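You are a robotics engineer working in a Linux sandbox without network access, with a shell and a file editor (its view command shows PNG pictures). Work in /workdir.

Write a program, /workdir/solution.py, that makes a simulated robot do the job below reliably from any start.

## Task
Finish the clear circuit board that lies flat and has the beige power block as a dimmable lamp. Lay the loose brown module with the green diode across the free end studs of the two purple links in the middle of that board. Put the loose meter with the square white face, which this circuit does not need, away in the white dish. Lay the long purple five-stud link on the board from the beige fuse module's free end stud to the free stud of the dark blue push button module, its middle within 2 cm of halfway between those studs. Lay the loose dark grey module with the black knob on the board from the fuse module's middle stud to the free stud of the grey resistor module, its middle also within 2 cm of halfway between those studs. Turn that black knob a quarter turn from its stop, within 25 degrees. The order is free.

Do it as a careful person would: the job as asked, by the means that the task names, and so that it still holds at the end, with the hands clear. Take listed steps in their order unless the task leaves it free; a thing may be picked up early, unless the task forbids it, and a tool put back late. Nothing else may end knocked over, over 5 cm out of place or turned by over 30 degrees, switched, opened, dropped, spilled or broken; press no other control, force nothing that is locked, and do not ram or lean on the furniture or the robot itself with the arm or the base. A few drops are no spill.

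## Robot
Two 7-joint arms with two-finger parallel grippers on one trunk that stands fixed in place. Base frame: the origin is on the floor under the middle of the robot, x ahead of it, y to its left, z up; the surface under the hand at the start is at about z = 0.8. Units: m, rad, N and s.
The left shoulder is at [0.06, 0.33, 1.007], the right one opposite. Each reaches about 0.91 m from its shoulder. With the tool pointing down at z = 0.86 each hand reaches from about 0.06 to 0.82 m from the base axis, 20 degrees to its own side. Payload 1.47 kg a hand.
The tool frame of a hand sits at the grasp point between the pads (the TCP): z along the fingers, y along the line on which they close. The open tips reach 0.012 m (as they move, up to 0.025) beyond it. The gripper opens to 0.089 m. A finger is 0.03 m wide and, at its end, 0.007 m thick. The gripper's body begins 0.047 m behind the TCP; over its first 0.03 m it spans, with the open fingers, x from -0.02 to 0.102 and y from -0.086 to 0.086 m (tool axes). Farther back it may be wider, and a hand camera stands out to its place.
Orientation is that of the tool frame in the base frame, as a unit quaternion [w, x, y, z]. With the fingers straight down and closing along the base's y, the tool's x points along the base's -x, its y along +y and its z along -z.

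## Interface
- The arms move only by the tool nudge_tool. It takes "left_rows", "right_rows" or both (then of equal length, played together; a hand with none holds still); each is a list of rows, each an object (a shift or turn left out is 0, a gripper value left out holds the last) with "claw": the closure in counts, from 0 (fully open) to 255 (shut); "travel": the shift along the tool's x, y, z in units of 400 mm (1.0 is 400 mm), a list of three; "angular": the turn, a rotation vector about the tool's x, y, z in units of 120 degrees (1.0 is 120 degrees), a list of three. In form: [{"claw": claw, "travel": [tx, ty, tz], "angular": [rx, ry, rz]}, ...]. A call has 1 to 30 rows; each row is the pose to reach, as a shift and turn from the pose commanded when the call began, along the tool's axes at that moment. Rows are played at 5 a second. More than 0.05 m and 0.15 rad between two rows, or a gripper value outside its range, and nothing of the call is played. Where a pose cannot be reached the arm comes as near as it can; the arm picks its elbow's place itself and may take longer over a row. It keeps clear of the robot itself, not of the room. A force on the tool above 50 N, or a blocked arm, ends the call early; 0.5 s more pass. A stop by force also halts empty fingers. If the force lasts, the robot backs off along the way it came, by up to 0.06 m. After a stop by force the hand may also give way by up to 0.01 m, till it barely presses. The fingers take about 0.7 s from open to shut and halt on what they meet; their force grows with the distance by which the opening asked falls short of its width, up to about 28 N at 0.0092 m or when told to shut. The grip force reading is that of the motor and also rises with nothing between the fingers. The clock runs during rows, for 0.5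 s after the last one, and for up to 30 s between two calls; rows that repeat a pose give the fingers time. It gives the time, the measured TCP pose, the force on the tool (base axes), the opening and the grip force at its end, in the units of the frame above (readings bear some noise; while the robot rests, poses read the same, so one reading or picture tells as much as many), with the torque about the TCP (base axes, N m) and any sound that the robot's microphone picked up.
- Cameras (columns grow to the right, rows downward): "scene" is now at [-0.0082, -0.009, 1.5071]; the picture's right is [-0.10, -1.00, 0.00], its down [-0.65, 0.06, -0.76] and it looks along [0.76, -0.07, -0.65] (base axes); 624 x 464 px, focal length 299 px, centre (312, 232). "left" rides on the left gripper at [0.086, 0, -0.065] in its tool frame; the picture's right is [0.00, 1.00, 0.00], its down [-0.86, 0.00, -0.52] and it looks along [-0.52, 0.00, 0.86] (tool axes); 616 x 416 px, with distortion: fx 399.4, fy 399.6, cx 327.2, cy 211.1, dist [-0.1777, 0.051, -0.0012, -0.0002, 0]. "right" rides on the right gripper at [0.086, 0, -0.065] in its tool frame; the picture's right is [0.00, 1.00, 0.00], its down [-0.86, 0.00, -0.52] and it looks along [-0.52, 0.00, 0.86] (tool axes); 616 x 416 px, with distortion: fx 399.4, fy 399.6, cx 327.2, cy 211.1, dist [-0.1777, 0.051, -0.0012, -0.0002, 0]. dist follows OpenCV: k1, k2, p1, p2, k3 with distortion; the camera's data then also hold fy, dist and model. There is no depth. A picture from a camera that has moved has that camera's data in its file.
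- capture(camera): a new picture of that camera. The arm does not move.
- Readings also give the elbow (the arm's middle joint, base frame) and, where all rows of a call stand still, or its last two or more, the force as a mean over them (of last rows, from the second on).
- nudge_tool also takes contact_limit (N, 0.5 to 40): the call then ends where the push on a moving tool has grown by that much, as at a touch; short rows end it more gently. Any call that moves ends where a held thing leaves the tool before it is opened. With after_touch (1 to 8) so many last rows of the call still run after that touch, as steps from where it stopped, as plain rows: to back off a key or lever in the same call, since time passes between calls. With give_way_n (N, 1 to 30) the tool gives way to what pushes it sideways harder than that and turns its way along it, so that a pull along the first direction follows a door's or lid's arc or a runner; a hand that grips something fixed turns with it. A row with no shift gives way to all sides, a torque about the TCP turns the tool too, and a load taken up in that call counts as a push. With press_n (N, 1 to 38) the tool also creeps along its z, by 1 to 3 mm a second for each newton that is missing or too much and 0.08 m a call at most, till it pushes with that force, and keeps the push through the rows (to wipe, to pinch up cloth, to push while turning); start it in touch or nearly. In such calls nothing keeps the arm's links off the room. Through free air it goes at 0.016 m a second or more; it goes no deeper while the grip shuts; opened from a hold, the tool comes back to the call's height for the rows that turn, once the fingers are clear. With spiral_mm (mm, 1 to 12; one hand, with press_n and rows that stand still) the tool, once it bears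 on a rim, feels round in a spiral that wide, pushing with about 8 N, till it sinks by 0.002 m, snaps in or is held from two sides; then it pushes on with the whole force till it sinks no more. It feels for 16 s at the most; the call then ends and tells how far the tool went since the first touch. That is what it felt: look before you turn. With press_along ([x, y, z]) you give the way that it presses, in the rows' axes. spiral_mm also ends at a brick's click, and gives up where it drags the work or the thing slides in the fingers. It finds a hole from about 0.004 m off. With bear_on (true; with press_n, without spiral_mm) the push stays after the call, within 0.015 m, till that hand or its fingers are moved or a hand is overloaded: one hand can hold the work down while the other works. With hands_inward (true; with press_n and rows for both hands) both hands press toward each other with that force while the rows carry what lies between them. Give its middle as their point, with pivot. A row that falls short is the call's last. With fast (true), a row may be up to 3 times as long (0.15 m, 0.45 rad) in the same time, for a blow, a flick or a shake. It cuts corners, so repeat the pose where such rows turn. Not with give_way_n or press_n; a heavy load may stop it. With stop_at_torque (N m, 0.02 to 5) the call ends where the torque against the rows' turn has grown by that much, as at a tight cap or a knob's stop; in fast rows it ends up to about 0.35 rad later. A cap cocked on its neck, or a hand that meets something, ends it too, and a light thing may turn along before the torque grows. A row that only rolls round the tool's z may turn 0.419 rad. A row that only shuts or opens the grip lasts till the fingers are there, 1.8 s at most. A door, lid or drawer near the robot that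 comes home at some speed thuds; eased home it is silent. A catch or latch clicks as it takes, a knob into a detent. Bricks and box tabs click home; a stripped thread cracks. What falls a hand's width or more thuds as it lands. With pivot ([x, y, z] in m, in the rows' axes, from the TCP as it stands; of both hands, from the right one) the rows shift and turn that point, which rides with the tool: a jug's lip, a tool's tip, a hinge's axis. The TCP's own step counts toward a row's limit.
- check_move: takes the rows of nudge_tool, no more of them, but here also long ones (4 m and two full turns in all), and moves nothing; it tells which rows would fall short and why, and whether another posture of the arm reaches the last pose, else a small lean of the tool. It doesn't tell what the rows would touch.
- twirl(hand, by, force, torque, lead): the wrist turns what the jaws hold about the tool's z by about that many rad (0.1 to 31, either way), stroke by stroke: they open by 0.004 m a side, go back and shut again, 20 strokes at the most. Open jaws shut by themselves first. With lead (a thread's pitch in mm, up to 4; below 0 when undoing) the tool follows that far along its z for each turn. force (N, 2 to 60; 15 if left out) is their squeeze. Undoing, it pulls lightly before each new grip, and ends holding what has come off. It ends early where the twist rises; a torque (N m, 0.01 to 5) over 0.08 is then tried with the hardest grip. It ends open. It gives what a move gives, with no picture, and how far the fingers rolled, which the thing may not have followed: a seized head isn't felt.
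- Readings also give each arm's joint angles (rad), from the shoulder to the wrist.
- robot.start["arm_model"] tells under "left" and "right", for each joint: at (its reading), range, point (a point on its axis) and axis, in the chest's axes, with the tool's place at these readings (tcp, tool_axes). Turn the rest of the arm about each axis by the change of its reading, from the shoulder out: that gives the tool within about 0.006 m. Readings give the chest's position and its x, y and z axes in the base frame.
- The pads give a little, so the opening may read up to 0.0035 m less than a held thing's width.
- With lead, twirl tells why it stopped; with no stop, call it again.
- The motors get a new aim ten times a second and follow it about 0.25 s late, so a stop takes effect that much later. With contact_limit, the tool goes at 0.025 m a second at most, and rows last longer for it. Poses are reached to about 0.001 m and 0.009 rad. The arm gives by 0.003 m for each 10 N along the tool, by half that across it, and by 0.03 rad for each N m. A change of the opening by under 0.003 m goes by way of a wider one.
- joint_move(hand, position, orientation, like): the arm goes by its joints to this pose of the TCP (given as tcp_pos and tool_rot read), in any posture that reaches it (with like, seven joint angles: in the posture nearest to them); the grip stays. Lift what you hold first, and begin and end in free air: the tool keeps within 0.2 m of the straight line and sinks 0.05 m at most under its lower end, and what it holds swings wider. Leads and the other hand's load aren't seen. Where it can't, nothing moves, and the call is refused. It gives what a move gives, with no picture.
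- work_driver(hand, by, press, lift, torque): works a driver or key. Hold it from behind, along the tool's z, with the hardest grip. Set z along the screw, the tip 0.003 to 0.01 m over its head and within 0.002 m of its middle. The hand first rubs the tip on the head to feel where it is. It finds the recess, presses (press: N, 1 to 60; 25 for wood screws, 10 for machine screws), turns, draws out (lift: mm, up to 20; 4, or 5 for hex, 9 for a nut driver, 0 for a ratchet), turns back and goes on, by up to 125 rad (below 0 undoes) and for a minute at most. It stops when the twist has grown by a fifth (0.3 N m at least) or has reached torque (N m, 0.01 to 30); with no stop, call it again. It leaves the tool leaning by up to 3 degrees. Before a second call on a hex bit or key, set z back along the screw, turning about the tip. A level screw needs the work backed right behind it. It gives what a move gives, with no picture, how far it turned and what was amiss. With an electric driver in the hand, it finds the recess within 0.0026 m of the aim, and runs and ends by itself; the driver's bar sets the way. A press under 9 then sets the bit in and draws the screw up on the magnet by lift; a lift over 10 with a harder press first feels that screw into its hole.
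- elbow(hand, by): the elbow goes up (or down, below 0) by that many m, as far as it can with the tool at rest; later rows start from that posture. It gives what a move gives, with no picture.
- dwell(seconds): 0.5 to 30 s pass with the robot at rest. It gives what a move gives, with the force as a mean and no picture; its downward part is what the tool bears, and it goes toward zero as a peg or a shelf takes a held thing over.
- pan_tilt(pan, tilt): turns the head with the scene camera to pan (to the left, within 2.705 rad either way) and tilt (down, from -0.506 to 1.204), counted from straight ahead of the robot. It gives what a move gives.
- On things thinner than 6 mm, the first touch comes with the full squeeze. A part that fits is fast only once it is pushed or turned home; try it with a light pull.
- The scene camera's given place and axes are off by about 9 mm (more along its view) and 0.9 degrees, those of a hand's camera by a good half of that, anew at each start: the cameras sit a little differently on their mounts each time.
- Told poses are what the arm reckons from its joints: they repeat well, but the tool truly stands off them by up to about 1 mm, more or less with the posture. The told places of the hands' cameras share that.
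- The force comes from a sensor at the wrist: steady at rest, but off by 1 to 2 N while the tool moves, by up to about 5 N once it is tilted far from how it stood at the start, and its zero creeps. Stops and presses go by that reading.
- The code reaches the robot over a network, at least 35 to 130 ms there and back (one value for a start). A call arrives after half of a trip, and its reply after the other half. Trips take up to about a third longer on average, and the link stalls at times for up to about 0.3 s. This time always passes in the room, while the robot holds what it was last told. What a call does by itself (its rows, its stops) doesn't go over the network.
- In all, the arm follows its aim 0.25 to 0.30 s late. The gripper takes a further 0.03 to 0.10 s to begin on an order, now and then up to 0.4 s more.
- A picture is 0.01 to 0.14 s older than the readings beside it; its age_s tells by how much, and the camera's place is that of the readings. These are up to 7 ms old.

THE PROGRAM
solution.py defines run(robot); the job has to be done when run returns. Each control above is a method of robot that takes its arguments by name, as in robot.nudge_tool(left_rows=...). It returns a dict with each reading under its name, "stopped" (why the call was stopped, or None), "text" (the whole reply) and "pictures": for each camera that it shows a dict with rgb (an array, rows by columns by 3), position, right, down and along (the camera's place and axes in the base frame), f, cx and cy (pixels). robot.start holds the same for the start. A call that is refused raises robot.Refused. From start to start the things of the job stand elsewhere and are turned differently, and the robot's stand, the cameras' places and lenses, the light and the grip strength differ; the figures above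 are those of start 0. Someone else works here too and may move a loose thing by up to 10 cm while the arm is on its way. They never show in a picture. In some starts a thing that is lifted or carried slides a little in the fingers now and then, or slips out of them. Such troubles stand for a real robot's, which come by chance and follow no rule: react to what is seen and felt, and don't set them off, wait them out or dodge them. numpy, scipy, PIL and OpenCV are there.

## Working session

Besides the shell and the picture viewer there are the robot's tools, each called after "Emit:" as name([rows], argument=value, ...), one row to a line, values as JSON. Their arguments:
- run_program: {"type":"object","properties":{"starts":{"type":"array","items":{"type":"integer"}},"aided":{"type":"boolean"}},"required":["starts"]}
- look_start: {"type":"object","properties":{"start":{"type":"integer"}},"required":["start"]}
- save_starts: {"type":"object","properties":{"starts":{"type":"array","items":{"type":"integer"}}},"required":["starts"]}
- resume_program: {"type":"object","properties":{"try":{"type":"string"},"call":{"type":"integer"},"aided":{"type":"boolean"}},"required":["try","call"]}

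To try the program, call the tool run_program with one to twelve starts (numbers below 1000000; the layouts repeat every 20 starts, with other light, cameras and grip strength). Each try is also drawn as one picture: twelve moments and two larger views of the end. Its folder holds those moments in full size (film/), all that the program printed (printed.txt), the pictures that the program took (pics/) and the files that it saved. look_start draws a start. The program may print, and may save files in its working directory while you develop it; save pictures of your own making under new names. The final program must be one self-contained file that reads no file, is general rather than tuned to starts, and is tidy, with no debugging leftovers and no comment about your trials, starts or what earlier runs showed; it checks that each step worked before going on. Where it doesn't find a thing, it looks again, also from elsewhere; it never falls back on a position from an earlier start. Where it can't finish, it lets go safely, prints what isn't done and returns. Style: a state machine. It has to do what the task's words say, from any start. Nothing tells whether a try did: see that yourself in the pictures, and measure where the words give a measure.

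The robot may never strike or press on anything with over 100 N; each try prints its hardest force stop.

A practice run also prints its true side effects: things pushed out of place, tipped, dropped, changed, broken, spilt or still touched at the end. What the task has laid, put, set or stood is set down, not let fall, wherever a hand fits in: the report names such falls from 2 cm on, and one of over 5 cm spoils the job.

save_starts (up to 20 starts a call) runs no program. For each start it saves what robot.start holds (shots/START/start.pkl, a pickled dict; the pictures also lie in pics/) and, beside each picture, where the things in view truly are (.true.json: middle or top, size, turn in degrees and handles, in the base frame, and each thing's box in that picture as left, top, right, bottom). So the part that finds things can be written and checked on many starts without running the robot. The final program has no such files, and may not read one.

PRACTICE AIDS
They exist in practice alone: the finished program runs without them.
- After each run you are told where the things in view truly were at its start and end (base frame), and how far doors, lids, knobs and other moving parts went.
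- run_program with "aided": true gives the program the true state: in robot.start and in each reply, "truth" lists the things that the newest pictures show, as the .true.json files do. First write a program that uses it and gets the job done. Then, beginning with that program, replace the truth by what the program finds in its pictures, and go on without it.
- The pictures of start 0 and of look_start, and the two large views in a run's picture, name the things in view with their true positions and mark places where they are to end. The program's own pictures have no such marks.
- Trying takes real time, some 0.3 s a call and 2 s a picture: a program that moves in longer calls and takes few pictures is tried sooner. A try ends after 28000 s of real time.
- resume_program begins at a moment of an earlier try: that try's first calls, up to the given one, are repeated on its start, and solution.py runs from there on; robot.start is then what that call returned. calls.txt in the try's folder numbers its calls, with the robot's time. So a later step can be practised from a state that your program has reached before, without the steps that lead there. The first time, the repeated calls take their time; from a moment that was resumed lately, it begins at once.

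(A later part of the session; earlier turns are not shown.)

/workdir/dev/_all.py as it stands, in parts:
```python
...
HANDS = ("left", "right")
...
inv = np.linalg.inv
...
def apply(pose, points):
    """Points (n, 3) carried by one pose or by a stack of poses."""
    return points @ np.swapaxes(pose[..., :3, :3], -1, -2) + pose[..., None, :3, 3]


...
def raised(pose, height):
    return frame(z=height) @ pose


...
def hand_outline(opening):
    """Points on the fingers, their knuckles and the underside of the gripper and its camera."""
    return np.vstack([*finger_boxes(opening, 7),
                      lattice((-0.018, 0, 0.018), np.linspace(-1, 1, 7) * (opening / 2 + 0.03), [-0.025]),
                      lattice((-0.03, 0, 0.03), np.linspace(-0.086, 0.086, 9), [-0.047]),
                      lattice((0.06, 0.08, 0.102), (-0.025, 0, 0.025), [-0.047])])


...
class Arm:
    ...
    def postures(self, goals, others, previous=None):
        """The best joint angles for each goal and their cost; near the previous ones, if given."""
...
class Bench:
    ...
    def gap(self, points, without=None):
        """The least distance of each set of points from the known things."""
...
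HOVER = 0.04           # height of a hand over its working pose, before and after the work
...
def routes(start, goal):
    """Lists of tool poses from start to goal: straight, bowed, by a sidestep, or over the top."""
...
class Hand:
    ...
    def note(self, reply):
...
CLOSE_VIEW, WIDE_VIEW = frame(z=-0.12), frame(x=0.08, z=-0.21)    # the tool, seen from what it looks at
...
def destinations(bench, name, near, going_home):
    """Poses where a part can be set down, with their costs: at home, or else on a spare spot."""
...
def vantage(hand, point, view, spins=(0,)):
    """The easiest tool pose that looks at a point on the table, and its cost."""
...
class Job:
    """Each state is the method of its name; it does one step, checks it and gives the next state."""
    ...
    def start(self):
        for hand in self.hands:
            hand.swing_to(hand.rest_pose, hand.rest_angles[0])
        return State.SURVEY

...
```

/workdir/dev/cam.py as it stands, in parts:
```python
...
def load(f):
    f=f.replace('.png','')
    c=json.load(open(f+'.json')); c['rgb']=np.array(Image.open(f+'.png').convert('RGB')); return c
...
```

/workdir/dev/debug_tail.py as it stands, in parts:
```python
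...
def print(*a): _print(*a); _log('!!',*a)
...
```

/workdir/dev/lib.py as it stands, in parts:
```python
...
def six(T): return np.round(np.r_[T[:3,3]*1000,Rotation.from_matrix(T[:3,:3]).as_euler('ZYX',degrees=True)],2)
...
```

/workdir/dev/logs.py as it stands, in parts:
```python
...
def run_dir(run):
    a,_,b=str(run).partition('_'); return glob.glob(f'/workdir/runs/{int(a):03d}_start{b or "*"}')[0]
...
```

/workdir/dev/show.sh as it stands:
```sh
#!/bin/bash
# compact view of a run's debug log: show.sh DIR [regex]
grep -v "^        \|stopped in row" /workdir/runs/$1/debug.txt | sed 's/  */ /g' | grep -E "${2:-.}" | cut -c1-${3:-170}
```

Emit:
run_program(starts=[4,11,15,2,14,18], aided=true)

```text
start 4: the program ran to its end; ended at 810 s after 566 calls; force stops 0; side effects: none; picture: runs/013_start4/film.png
truly, at the start (base frame, m): green diode module middle [0.7, 0.15, 0.805], turned 0.0 degrees; middle diode gap top [0.756, -0.051, 0.818], turned -90.0 degrees; meter module middle [0.842, -0.204, 0.809], turned -90.0 degrees; weighing dish top [0.468, -0.444, 0.802], turned 3.0 degrees; five-stud link middle [0.798, -0.249, 0.805], turned -90.0 degrees; flat circuit board middle [0.798, -0.051, 0.804], turned -90.0 degrees; speed control module middle [0.57, -0.11, 0.806], turned 0.0 degrees; speed knob middle [0.57, -0.11, 0.821], turned to 0.0 degrees (shut 0.0, open 180.0); weighing dish middle [0.468, -0.444, 0.807], turned 3.0 degrees; fuse module middle [0.672, -0.079, 0.809], turned -90.0 degrees; reed switch module middle [0.701, 0.722, 0.817], turned -90.0 degrees; slide switch module middle [0.672, -0.023, 0.816], turned -90.0 degrees
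truly, at the end (base frame, m): green diode module middle [0.757, -0.051, 0.826], turned 0.0 degrees; middle diode gap top [0.756, -0.051, 0.818], turned -90.0 degrees; meter module middle [0.539, 0.011, 0.809], turned -176.0 degrees; weighing dish top [0.468, -0.444, 0.802], turned 3.0 degrees; five-stud link middle [0.822, -0.24, 0.805], turned -56.0 degrees; flat circuit board middle [0.798, -0.051, 0.804], turned -90.0 degrees; speed control module middle [0.701, -0.079, 0.819], turned 0.0 degrees; speed knob middle [0.701, -0.079, 0.834], turned to 89.3 degrees (shut 0.0, open 180.0)
truly, parts that move: speed knob turns from 0 (shut) to 180 (open) degrees: 0 at the start, 0 to 89.3 on the way, 89.3 at the end; supply switch turns from -12 (shut) to 12 (open) degrees: -12 at the start, -12 to -12 on the way, -12 at the end; slide switch slides from 0 (shut) to 6 (open) mm: 0 at the start, 0 to 0 on the way, 0 at the end; push button slides from 0 (shut) to 2 (open) mm: -0 at the start, -0 to -0 on the way, -0 at the end; meter needle turns from 0 (shut) to 95 (open) degrees: 0 at the start, 0 to 0.2 on the way, 0 at the end
GRASP: the fingers shut to 0.000 m on the link
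GRASP: the fingers shut to 0.000 m on the link
GRASP: the fingers shut to 0.000 m on the link
GRASP: the fingers shut to 0.000 m on the link
GRASP: the fingers shut to 0.000 m on the link
GRASP: the fingers shut to 0.000 m on the link
GRASP: the fingers shut to 0.000 m on the link
GRASP: the fingers shut to 0.000 m on the link
SET_DOWN: the meter meets something above its place
SET_DOWN: the meter meets something above its place
SET_DOWN: the meter meets something above its place
SET_DOWN: the meter meets something above its place
ALIGN: the dish is not under the hand
SET_DOWN: the meter meets something above its place
SET_DOWN: the meter meets something above its place
SET_DOWN: the meter meets something above its place
Not done: the link is not in its place; the meter is not in its place

start 11: the program ran to its end; ended at 294 s after 197 calls; force stops 0; side effects: none; picture: runs/013_start11/film.png
truly, at the start (base frame, m): green diode module middle [0.663, 0.131, 0.805], turned 64.0 degrees; middle diode gap top [0.706, -0.051, 0.818], turned -90.0 degrees; meter module middle [0.792, -0.204, 0.809], turned -90.0 degrees; weighing dish top [0.412, -0.308, 0.802], turned 173.0 degrees; five-stud link middle [0.742, -0.277, 0.805], turned -90.0 degrees; flat circuit board middle [0.748, -0.051, 0.804], turned -90.0 degrees; speed control module middle [0.52, -0.11, 0.806], turned 0.0 degrees; speed knob middle [0.52, -0.11, 0.821], turned to 0.0 degrees (shut 0.0, open 180.0); weighing dish middle [0.412, -0.308, 0.807], turned 173.0 degrees; fuse module middle [0.622, -0.079, 0.809], turned -90.0 degrees; slide switch module middle [0.622, -0.023, 0.816], turned -90.0 degrees; reed switch module middle [0.651, 0.722, 0.817], turned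 -90.0 degrees; clear spacer middle [0.678, -0.051, 0.809], turned -90.0 degrees; three-stud link middle [0.678, -0.023, 0.816], turned -90.0 degrees; resistor module middle [0.706, -0.079, 0.81], turned 180.0 degrees
truly, at the end (base frame, m): green diode module middle [0.706, -0.051, 0.826], turned 0.0 degrees; middle diode gap top [0.706, -0.051, 0.818], turned -90.0 degrees; meter module middle [0.412, -0.308, 0.813], turned 173.0 degrees; weighing dish top [0.412, -0.308, 0.802], turned 173.0 degrees; five-stud link middle [0.679, -0.108, 0.818], turned -180.0 degrees; flat circuit board middle [0.748, -0.051, 0.804], turned -90.0 degrees; speed control module middle [0.651, -0.079, 0.819], turned 0.0 degrees; speed knob middle [0.651, -0.077, 0.834], turned to 89.7 degrees (shut 0.0, open 180.0); weighing dish middle [0.412, -0.308, 0.807], turned 173.0 degrees
truly, parts that move: speed knob turns from 0 (shut) to 180 (open) degrees: 0 at the start, 0 to 89.8 on the way, 89.7 at the end; slide switch slides from 0 (shut) to 6 (open) mm: 0 at the start, 0 to 0 on the way, 0 at the end; push button slides from 0 (shut) to 2 (open) mm: -0 at the start, -0 to -0 on the way, -0 at the end; meter needle turns from 0 (shut) to 95 (open) degrees: 0 at the start, 0 to 0.4 on the way, 0.1 at the end
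All parts are in place and the knob is set.

start 15: the program ran to its end; ended at 324 s after 218 calls; force stops 0; side effects: none; picture: runs/013_start15/film.png
truly, at the start (base frame, m): green diode module middle [0.646, 0.217, 0.805], turned 95.0 degrees; middle diode gap top [0.707, 0.049, 0.818], turned -90.0 degrees; meter module middle [0.792, -0.104, 0.809], turned -90.0 degrees; weighing dish top [0.521, -0.323, 0.802], turned -25.0 degrees; five-stud link middle [0.719, -0.178, 0.805], turned -90.0 degrees; flat circuit board middle [0.749, 0.049, 0.804], turned -90.0 degrees; speed control module middle [0.52, -0.01, 0.806], turned 0.0 degrees; speed knob middle [0.52, -0.01, 0.821], turned to 0.0 degrees (shut 0.0, open 180.0); reed switch module middle [0.651, 0.822, 0.817], turned -90.0 degrees; three-stud link middle [0.707, 0.822, 0.816], turned -90.0 degrees; battery block middle [0.679, 0.864, 0.816], turned -90.0 degrees; three-stud link middle [0.679, 0.906, 0.816], turned 0.0 degrees; weighing dish middle [0.521, -0.323, 0.807], turned -25.0 degrees; fan middle [0.735, 0.906, 0.84], turned to -0.0 degrees (shut 0.0, open 360.0)
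truly, at the end (base frame, m): green diode module middle [0.707, 0.049, 0.826], turned 0.0 degrees; middle diode gap top [0.707, 0.049, 0.818], turned -90.0 degrees; meter module middle [0.521, -0.324, 0.813], turned 155.0 degrees; weighing dish top [0.521, -0.323, 0.802], turned -25.0 degrees; five-stud link middle [0.678, -0.007, 0.818], turned 0.0 degrees; flat circuit board middle [0.749, 0.049, 0.804], turned -90.0 degrees; speed control module middle [0.65, 0.021, 0.819], turned 0.0 degrees; speed knob middle [0.65, 0.02, 0.834], turned to 88.3 degrees (shut 0.0, open 180.0); weighing dish middle [0.521, -0.323, 0.807], turned -25.0 degrees
truly, parts that move: speed knob turns from 0 (shut) to 180 (open) degrees: 0 at the start, 0 to 88.3 on the way, 88.3 at the end; fan turns from 0 (shut) to 360 (open) degrees: -0 at the start, -0 to -0 on the way, -0 at the end; slide switch slides from 0 (shut) to 6 (open) mm: 0 at the start, 0 to 0 on the way, 0 at the end; push button slides from 0 (shut) to 2 (open) mm: -0 at the start, -0 to -0 on the way, -0 at the end; meter needle turns from 0 (shut) to 95 (open) degrees: 0 at the start, 0 to 0.4 on the way, 0.1 at the end
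CARRY: the diode can't be set down there with this grip
All parts are in place and the knob is set.

start 2: the program ran to its end; ended at 302 s after 176 calls; force stops 0; side effects: none; picture: runs/013_start2/film.png
truly, at the start (base frame, m): green diode module middle [0.562, 0.118, 0.805], turned -115.0 degrees; middle diode gap top [0.606, -0.051, 0.818], turned -90.0 degrees; meter module middle [0.692, -0.204, 0.809], turned -90.0 degrees; weighing dish top [0.301, -0.134, 0.802], turned -115.0 degrees; five-stud link middle [0.63, -0.226, 0.805], turned -90.0 degrees; flat circuit board middle [0.648, -0.051, 0.804], turned -90.0 degrees; speed control module middle [0.42, -0.11, 0.806], turned 0.0 degrees; speed knob middle [0.42, -0.11, 0.821], turned to 0.0 degrees (shut 0.0, open 180.0); reed switch module middle [0.551, 0.722, 0.817], turned -90.0 degrees; three-stud link middle [0.607, 0.722, 0.816], turned -90.0 degrees; weighing dish middle [0.301, -0.134, 0.807], turned -115.0 degrees; battery block middle [0.579, 0.764, 0.816], turned -90.0 degrees; three-stud link middle [0.579, 0.806, 0.816], turned 0.0 degrees; fan middle [0.635, 0.806, 0.84], turned to -0.0 degrees (shut 0.0, open 360.0); fuse module middle [0.522, -0.079, 0.809], turned -90.0 degrees; fan motor module middle [0.635, 0.806, 0.819], turned 180.0 degrees
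truly, at the end (base frame, m): green diode module middle [0.606, -0.051, 0.826], turned 0.0 degrees; middle diode gap top [0.606, -0.051, 0.818], turned -90.0 degrees; meter module middle [0.301, -0.135, 0.813], turned 65.0 degrees; weighing dish top [0.301, -0.134, 0.802], turned -115.0 degrees; five-stud link middle [0.58, -0.107, 0.819], turned 180.0 degrees; flat circuit board middle [0.648, -0.051, 0.804], turned -90.0 degrees; speed control module middle [0.551, -0.079, 0.819], turned 0.0 degrees; speed knob middle [0.551, -0.079, 0.834], turned to 90.8 degrees (shut 0.0, open 180.0); weighing dish middle [0.301, -0.134, 0.807], turned -115.0 degrees; fuse module middle [0.522, -0.079, 0.809], turned -90.0 degrees; power plug middle [0.557, 0.03, 0.839], turned -90.0 degrees
truly, parts that move: speed knob turns from 0 (shut) to 180 (open) degrees: 0 at the start, 0 to 90.8 on the way, 90.8 at the end; fan turns from 0 (shut) to 360 (open) degrees: -0 at the start, -0 to -0 on the way, -0 at the end; slide switch slides from 0 (shut) to 6 (open) mm: 0 at the start, 0 to 0 on the way, 0 at the end; push button slides from 0 (shut) to 2 (open) mm: -0 at the start, -0 to -0 on the way, -0 at the end; supply switch turns from -12 (shut) to 12 (open) degrees: -12 at the start, -12 to -12 on the way, -12 at the end; meter needle turns from 0 (shut) to 95 (open) degrees: 0 at the start, 0 to 0.1 on the way, 0 at the end
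FIND: the left arm has no free way
FIND: the left arm has no free way
FIND: the left arm has no free way
FIND: the left arm has no free way
FIND: the left arm has no free way
FIND: the left arm has no free way
FIND: the left arm has no free way
FIND: the left arm has no free way
FIND: the left arm has no free way
FIND: the left arm has no free way
FIND: the left arm has no free way
FIND: the left arm has no free way
FIND: the left arm has no free way
FIND: the left arm has no free way
FIND: the left arm has no free way
Not done: the meter is not in its place

start 14: the program ran to its end; ended at 321 s after 220 calls; force stops 0; side effects: none; picture: runs/013_start14/film.png
truly, at the start (base frame, m): green diode module middle [0.651, 0.178, 0.805], turned 122.0 degrees; middle diode gap top [0.706, -0.001, 0.818], turned -90.0 degrees; meter module middle [0.792, -0.154, 0.809], turned -90.0 degrees; weighing dish top [0.512, -0.235, 0.802], turned -14.0 degrees; five-stud link middle [0.744, -0.211, 0.805], turned -90.0 degrees; flat circuit board middle [0.748, -0.001, 0.804], turned -90.0 degrees; speed control module middle [0.52, -0.06, 0.806], turned 0.0 degrees; speed knob middle [0.52, -0.06, 0.821], turned to 0.0 degrees (shut 0.0, open 180.0); weighing dish middle [0.512, -0.235, 0.807], turned -14.0 degrees; slide switch middle [0.623, 0.03, 0.825], slid to 0.0 (shut 0.0, open 0.006); power plug middle [0.657, 0.08, 0.839], turned -90.0 degrees; slide switch module middle [0.623, 0.027, 0.816], turned -90.0 degrees; power block middle [0.651, 0.069, 0.817], turned -90.0 degrees; supply switch middle [0.356, 0.066, 0.705], turned to -12.0 degrees (shut -12.0, open 12.0); fuse module middle [0.622, -0.029, 0.809], turned -90.0 degrees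; three-stud link middle [0.679, 0.027, 0.816], turned -90.0 degrees
truly, at the end (base frame, m): green diode module middle [0.707, -0.002, 0.826], turned 0.0 degrees; middle diode gap top [0.706, -0.001, 0.818], turned -90.0 degrees; meter module middle [0.512, -0.234, 0.813], turned 166.0 degrees; weighing dish top [0.512, -0.235, 0.802], turned -14.0 degrees; five-stud link middle [0.678, -0.057, 0.818], turned 0.0 degrees; flat circuit board middle [0.748, -0.001, 0.804], turned -90.0 degrees; speed control module middle [0.65, -0.028, 0.819], turned -1.0 degrees; speed knob middle [0.65, -0.028, 0.834], turned to 89.1 degrees (shut 0.0, open 180.0); weighing dish middle [0.512, -0.235, 0.807], turned -14.0 degrees
truly, parts that move: speed knob turns from 0 (shut) to 180 (open) degrees: 0 at the start, 0 to 89.1 on the way, 89.1 at the end; slide switch slides from 0 (shut) to 6 (open) mm: 0 at the start, 0 to 0 on the way, 0 at the end; supply switch turns from -12 (shut) to 12 (open) degrees: -12 at the start, -12 to -12 on the way, -12 at the end; push button slides from 0 (shut) to 2 (open) mm: -0 at the start, -0 to -0 on the way, -0 at the end; meter needle turns from 0 (shut) to 95 (open) degrees: 0 at the start, 0 to 0.1 on the way, 0 at the end
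CARRY: the meter slipped out of the fingers
All parts are in place and the knob is set.

start 18: the program ran to its end; ended at 309 s after 194 calls; force stops 0; side effects: none; picture: runs/013_start18/film.png
truly, at the start (base frame, m): green diode module middle [0.567, 0.121, 0.805], turned 16.0 degrees; middle diode gap top [0.606, -0.051, 0.818], turned -90.0 degrees; meter module middle [0.692, -0.204, 0.809], turned -90.0 degrees; weighing dish top [0.432, -0.464, 0.802], turned 80.0 degrees; five-stud link middle [0.638, -0.271, 0.805], turned -90.0 degrees; flat circuit board middle [0.648, -0.051, 0.804], turned -90.0 degrees; speed control module middle [0.42, -0.11, 0.806], turned 0.0 degrees; speed knob middle [0.42, -0.11, 0.821], turned to 0.0 degrees (shut 0.0, open 180.0); power plug middle [0.557, 0.03, 0.839], turned -90.0 degrees; slide switch middle [0.522, -0.02, 0.825], slid to 0.0 (shut 0.0, open 0.006); slide switch module middle [0.522, -0.023, 0.816], turned -90.0 degrees; power block middle [0.551, 0.019, 0.817], turned -90.0 degrees; weighing dish middle [0.432, -0.464, 0.807], turned 80.0 degrees; fuse module middle [0.522, -0.079, 0.809], turned -90.0 degrees; three-stud link middle [0.578, -0.023, 0.816], turned -90.0 degrees; two-stud link middle [0.592, -0.023, 0.809], turned 0.0 degrees
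truly, at the end (base frame, m): green diode module middle [0.607, -0.051, 0.826], turned 0.0 degrees; middle diode gap top [0.606, -0.051, 0.818], turned -90.0 degrees; meter module middle [0.432, -0.463, 0.813], turned -100.0 degrees; weighing dish top [0.432, -0.464, 0.802], turned 80.0 degrees; five-stud link middle [0.577, -0.107, 0.818], turned 0.0 degrees; flat circuit board middle [0.648, -0.051, 0.804], turned -90.0 degrees; speed control module middle [0.551, -0.079, 0.819], turned 1.0 degrees; speed knob middle [0.551, -0.08, 0.834], turned to 89.8 degrees (shut 0.0, open 180.0); fuse module middle [0.522, -0.079, 0.809], turned -90.0 degrees; power plug middle [0.557, 0.03, 0.839], turned -90.0 degrees
truly, parts that move: speed knob turns from 0 (shut) to 180 (open) degrees: 0 at the start, 0 to 89.8 on the way, 89.8 at the end; slide switch slides from 0 (shut) to 6 (open) mm: 0 at the start, 0 to 0 on the way, 0 at the end; push button slides from 0 (shut) to 2 (open) mm: -0 at the start, -0 to -0 on the way, -0 at the end; meter needle turns from 0 (shut) to 95 (open) degrees: 0 at the start, 0 to 0 on the way, 0 at the end
All parts are in place and the knob is set.
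```

```bash
cd /workdir; dev/show.sh 013_start4 "link|pick|!!" | grep -v "^==" | head -14; echo; dev/show.sh 013_start4 "." 200 | grep -A22 -m1 "== grasp meter"; echo; dev/show.sh 013_start15 | grep -B6 -A12 -m1 '!! CARRY'; echo; dev/show.sh 013_start14 | grep -B3 -A6 -m1 '!! CARRY'
```

```text
 [52] locate link True [ 798.3 -250. 800. 90. 0. 0. ] ERR [ 0.3 -1. 0. ] yaw -0.0 tilt 0.0/0 home False 
 pick left [ 0. 0. 41. 0. 0. 0.] 0.03 knob
 pick right [ 0. 0. 26.5 0. 0. 0. ] 0.035 
 pick right [ 0. 0. 26.5 0. 0. 0. ] 0.035 
 pick right [-26.7 0.6 30.6 25. 30. -0. ] 0.043 
 [132] locate link True [ 797.9 -247.4 800. 90.1 0. 0. ] ERR [-0.1 1.6 0. ] yaw 0.1 tilt 0.0/0 home False 
!! GRASP: the fingers shut to 0.000 m on the link
 [144] locate link True [ 796.2 -248.6 800. 105.9 0. 0. ] ERR [ 0.2 -0.6 0. ] yaw -0.1 tilt 0.0/0 home False 
 pick right [ 0. 3. 30.2 178.9 -9.9 6.1] 0.028 
 [148] locate link True [ 796.1 -247.5 800. 106. 0. 0. ] ERR [0.1 0.5 0. ] yaw -0.0 tilt 0.0/0 home False 
!! GRASP: the fingers shut to 0.000 m on the link
 [158] locate link True [ 808.3 -246.7 800. 94.5 0. 0. ] ERR [ 0.3 -0.7 0. ] yaw 0.5 tilt 0.0/0 home False 
 pick right [ -26.7 0.6 30.6 -155. -30. 0. ] 0.043 
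 [161] locate link True [ 808.2 -245.4 800. 94.6 0. 0. ] ERR [0.2 0.6 0. ] yaw 0.6 tilt 0.0/0 home False 

== grasp meter call 233 t=349.8 cpu=66
 pinched 0.036 tool err [-0.5 0.6 -0.7 -0. -0.2 0. ] [-0.2 -0.5 0. ]
 [239] held meter vs plan [ 0.1 -0.2 -1. 0.1 0.1 -1.4] w 0.036 ERR [-0.7 0. -0.6] yaw 0.4 tilt 1.6/0 off [ 140.3 -124.9 26.9 90.4 0.1 -1.6]
== carry meter call 239 t=357.6 cpu=66
== align meter call 245 t=368.8 cpu=66
 [246] held meter vs plan [ 0.1 -0.4 -1.6 -0.1 0. -1.4] w 0.036 ERR [1.8 0.1 2.6] yaw -0.1 tilt 0.1/2 off [ 0.2 -0.1 39.1 -0.2 0.1 0. ]
 [246] follow dish True sup 0.52 [ 471. -445.4 800. 3.4 0. 0. ] ERR [ 3. -1.4 0. ] yaw 0.4 tilt 0.0/0 
 [248] held meter vs plan [ 0.2 -0.5 -1. -0.3 0.1 -1.7] w 0.036 ERR [1.5 0.8 2.5] yaw 0.1 tilt 0.4/2 off [ 0.6 0.1 9. -0.2 -0.3 -0.3]
 [248] follow dish True sup 0.62 [ 471.9 -446.2 800. 3.3 0. 0. ] ERR [ 3.9 -2.2 0. ] yaw 0.3 tilt 0.0/0 
== set_down meter call 248 t=371.8 cpu=68
 lowered: part z 0.8066 off [-0.2 0.7 8.6 -0.1 -0.1 -0.5] [ 0.5 -0.4 0.5]
!! SET_DOWN: the meter meets something above its place
== recover meter call 250 t=375.5 cpu=68
== carry meter call 251 t=377.5 cpu=68
== align meter call 257 t=385.8 cpu=68
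 [258] held meter vs plan [ 0.2 -0.5 -1.2 -0.5 0.2 -1.6] w 0.036 ERR [ 0.7 1. -0.3] yaw 0.1 tilt 0.1/2 off [ 0.2 -0.2 40.2 -0.2 0.1 0.1]
 [260] held meter vs plan [ 0.2 -0.5 -1.3 -0.8 0.3 -1.6] w 0.036 ERR [ 1.2 0.9 -0.3] yaw -0.2 tilt 0.3/2 off [-0.3 -0.3 7.2 -0.4 0.3 0.1]
== set_down meter call 260 t=388.9 cpu=69
 lowered: part z 0.8 off [-0.2 0.3 4. -0. 0.3 0.2] [ 0.6 -0.2 0.4]
== find meter call 263 t=395.4 cpu=69
 [266] locate meter True [539.3 8.9 800. 3.6 0. 0. ] ERR [1.3 0.9 0.5] yaw -0.4 tilt 0.0/0 home False 
== plan meter call 266 t=398.4 cpu=69
 pick right [ 0. 0.1 39.9 90. 20. 0. ] 0.051 

== approach diode call 147 t=231.8 cpu=52
 [159] locate diode True [646. 216.7 800. 95.2 0. 0. ] ERR [-0. -0.3 0.5] yaw 0.2 tilt 0.0/0 home False 
== grasp diode call 159 t=245.3 cpu=53
 pinched 0.0213 tool err [0.2 1. 0.2 0.2 0. 0. ] [-0.3 0.2 0. ]
 [165] held diode vs plan [-0.8 -0.2 -0.2 -0.5 0.1 0. ] w 0.0213 ERR [-0.3 0.1 -0.7] yaw -0.6 tilt 0.1/0 off [-116.5 542.5 37.8 119.7 0. 0.1]
== carry diode call 165 t=253.8 cpu=53
!! CARRY: the diode can't be set down there with this grip
== recover diode call 165 t=253.8 cpu=53
== carry diode call 165 t=253.8 cpu=53
== align diode call 169 t=258.9 cpu=53
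 [170] held diode vs plan [-1. -0.2 0.1 -0.4 0.5 0.1] w 0.0213 ERR [-1.2 -0.3 -0.4] yaw -0.3 tilt 0.5/0 off [ 0.2 -0.1 40.1 0.1 0.5 0.2]
 [172] held diode vs plan [-1. -0.2 -0.2 -0.4 0.5 0. ] w 0.0213 ERR [-1.3 0.6 -0.6] yaw -0.2 tilt 0.1/1 off [ 0. -0.1 7.9 0.2 -0. 0.1]
== set_down diode call 172 t=262.1 cpu=54
 lowered: part z 0.7998 off [ 0.6 0.2 3.8 -0. -0.1 -0.1] [-0.6 0.2 0.4]
== find diode call 175 t=268.8 cpu=54
 [178] locate diode True [548.7 -10.2 800. -0.4 0. 0. ] ERR [-0.3 0.8 0.5] yaw -0.4 tilt 0.0/0 home False 
== plan diode call 178 t=271.8 cpu=55
 pick left [ 0. 0. 26.5 0. 0. 0. ] 0.035 
== approach diode call 178 t=271.8 cpu=55

 [139] held meter vs plan [-0.2 -0. -1.6 0.4 -0.2 -0.7] w 0.0368 ERR [ 1.3 0.5 -1.3] yaw 0.5 tilt 1.0/0 off [-114. 98.8 26.2 -89.6 0.2 -0.9]
== carry meter call 139 t=215.7 cpu=51
 [141] joint_move stopped: stopped (right hand): the held thing left the tool; the commanded pose is now the measured one
!! CARRY: the meter slipped out of the fingers
== recover meter call 141 t=220.0 cpu=51
== find meter call 141 t=220.0 cpu=51
 [144] locate meter True [ 662.3 -191.7 800. 42.8 0. 0. ] ERR [1.3 1.3 0.5] yaw -0.2 tilt 0.0/0 home False 
== plan meter call 144 t=223.8 cpu=52
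 pick right [ 0. 0. 31.7 0. 0. 0. ] 0.043 
== approach meter call 144 t=223.8 cpu=52
```

```bash
cd /workdir/dev; cat >> logs.py <<'E'
class FakeRobot: Refused=RuntimeError
def restore(run,call):
    """a Job as it stood after that call"""
    d=run_dir(run); r=FakeRobot(); r.start=start(int(d.split('start')[1])%20); J=Job(r)
    for n,k,v in pickle.load(open(d+'/log.pkl','rb')):
        if n>call: break
        if 'left_tcp_pos' in v:
            for h in J.hands: h.load=None; h.note(v)
        if k=='pic':
            J.bench.poses=dict(v['poses']); h=J.hand=J.hands[HANDS.index(v['hand'])]; h.correction=v['corr']; h.grip=v['grip']; J.part=v['part']; load=v['load']
    J.hand.load=load
    return J
E
./show.sh 013_start2 | grep -B3 -m1 '!! FIND'; python3 - <<'E'
from logs import *
J=restore('13_2',172); h=J.hands[0]; b=J.bench
print(six(h.pose),h.angles)
for g in J.hands:
    P,c=vantage(g,b.poses['meter'][:3,3],CLOSE_VIEW); print(six(P),c,g.arm.postures(P[None],g.others))
P,c=vantage(h,b.poses['meter'][:3,3],CLOSE_VIEW)
for rt in list(routes(h.pose,P))[:2]:
    q=h.angles
    for p in rt:
        (q,),(c,)=h.arm.postures(p[None],h.others,q); print(six(p),q.round(2),c)
J=restore('13_15',165); h=J.hand; b=J.bench
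g,c=destinations(b,'diode',h.pose,True); T=g@inv(h.grip); print(six(T[0]),b.gap(apply(T,hand_outline(.0263)),'diode'),h.arm.postures(raised(T,HOVER),h.others))
E
```

```text
== find link call 168 t=271.4 cpu=57
 [170] locate link True [ 580.3 -106.8 813. 0.1 0. 0. ] ERR [ 0.3 0.2 -1. ] yaw 0.1 tilt 0.0/0 home True 
== find meter call 170 t=273.8 cpu=58
!! FIND: the left arm has no free way
[ 517.2     5.7  1020.1   -26.82    0.03 -179.89] [-1.885 -0.38   2.346  1.517  0.274  1.36  -0.028]
[281.06 -94.55 983.87 -62.48 -15.   180.  ] 1.4879793265790642 (array([[ 0.00880245, -0.30898692,  1.01145242,  2.23371223,  0.37397658,  0.84032314, -0.27594344]]), array([0.02617994]))
[ 302.59 -135.87  930.     38.63    0.    180.  ] 0.06981317007977318 (array([[-0.39579965, -0.88497022,  0.91866445,  2.57872173,  0.69653419,  1.28190012, -0.61169617]]), array([0.06981317]))
[ 458.17  -19.36 1011.04  -35.74   -3.73 -179.92] [-1.38 -0.28  1.97  1.77  0.28  1.2  -0.1 ] inf
[ 399.13  -44.42 1001.98  -44.66   -7.49 -179.94] [-0.79 -0.26  1.52  1.97  0.3   1.07 -0.16] inf
[ 340.1   -69.49  992.92  -53.57  -11.24 -179.97] [-0.32 -0.28  1.19  2.12  0.33  0.95 -0.22] inf
[281.06 -94.55 983.87 -62.48 -15.   180.  ] [ 0.01 -0.31  1.01  2.23  0.37  0.84 -0.28] 0.0599370610266676
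[ 469.97  -14.35 1012.85   38.04   -2.98 -179.91] [-1.57 -0.31  2.15  1.67  0.22  1.29  1.21] inf
[ 422.74  -34.4  1005.61  102.91   -5.98 -179.93] [-1.51 -0.32  2.18  1.66  0.2   1.38  2.44] inf
[ 375.52  -54.45  998.36  167.78   -8.99 -179.95] [-1.42 -0.31  2.12  1.7   0.34  1.43 -2.72] inf
[ 328.29  -74.5   991.11 -127.35  -11.99 -179.98] [-0.73 -0.26  1.52  1.98  0.5   1.19 -1.63] inf
[281.06 -94.55 983.87 -62.48 -15.   180.  ] [ 0.01 -0.31  1.01  2.23  0.37  0.84 -0.28] 0.22784174438795987
[706.03  48.72 846.48  -0.39   0.   180.  ] [0.00344112] (array([[-2.61815458, -1.04372031,  2.83778239,  0.70459184,  0.26457076,  1.41932105,  0.3193801 ]]), array([0.02617994]))
```

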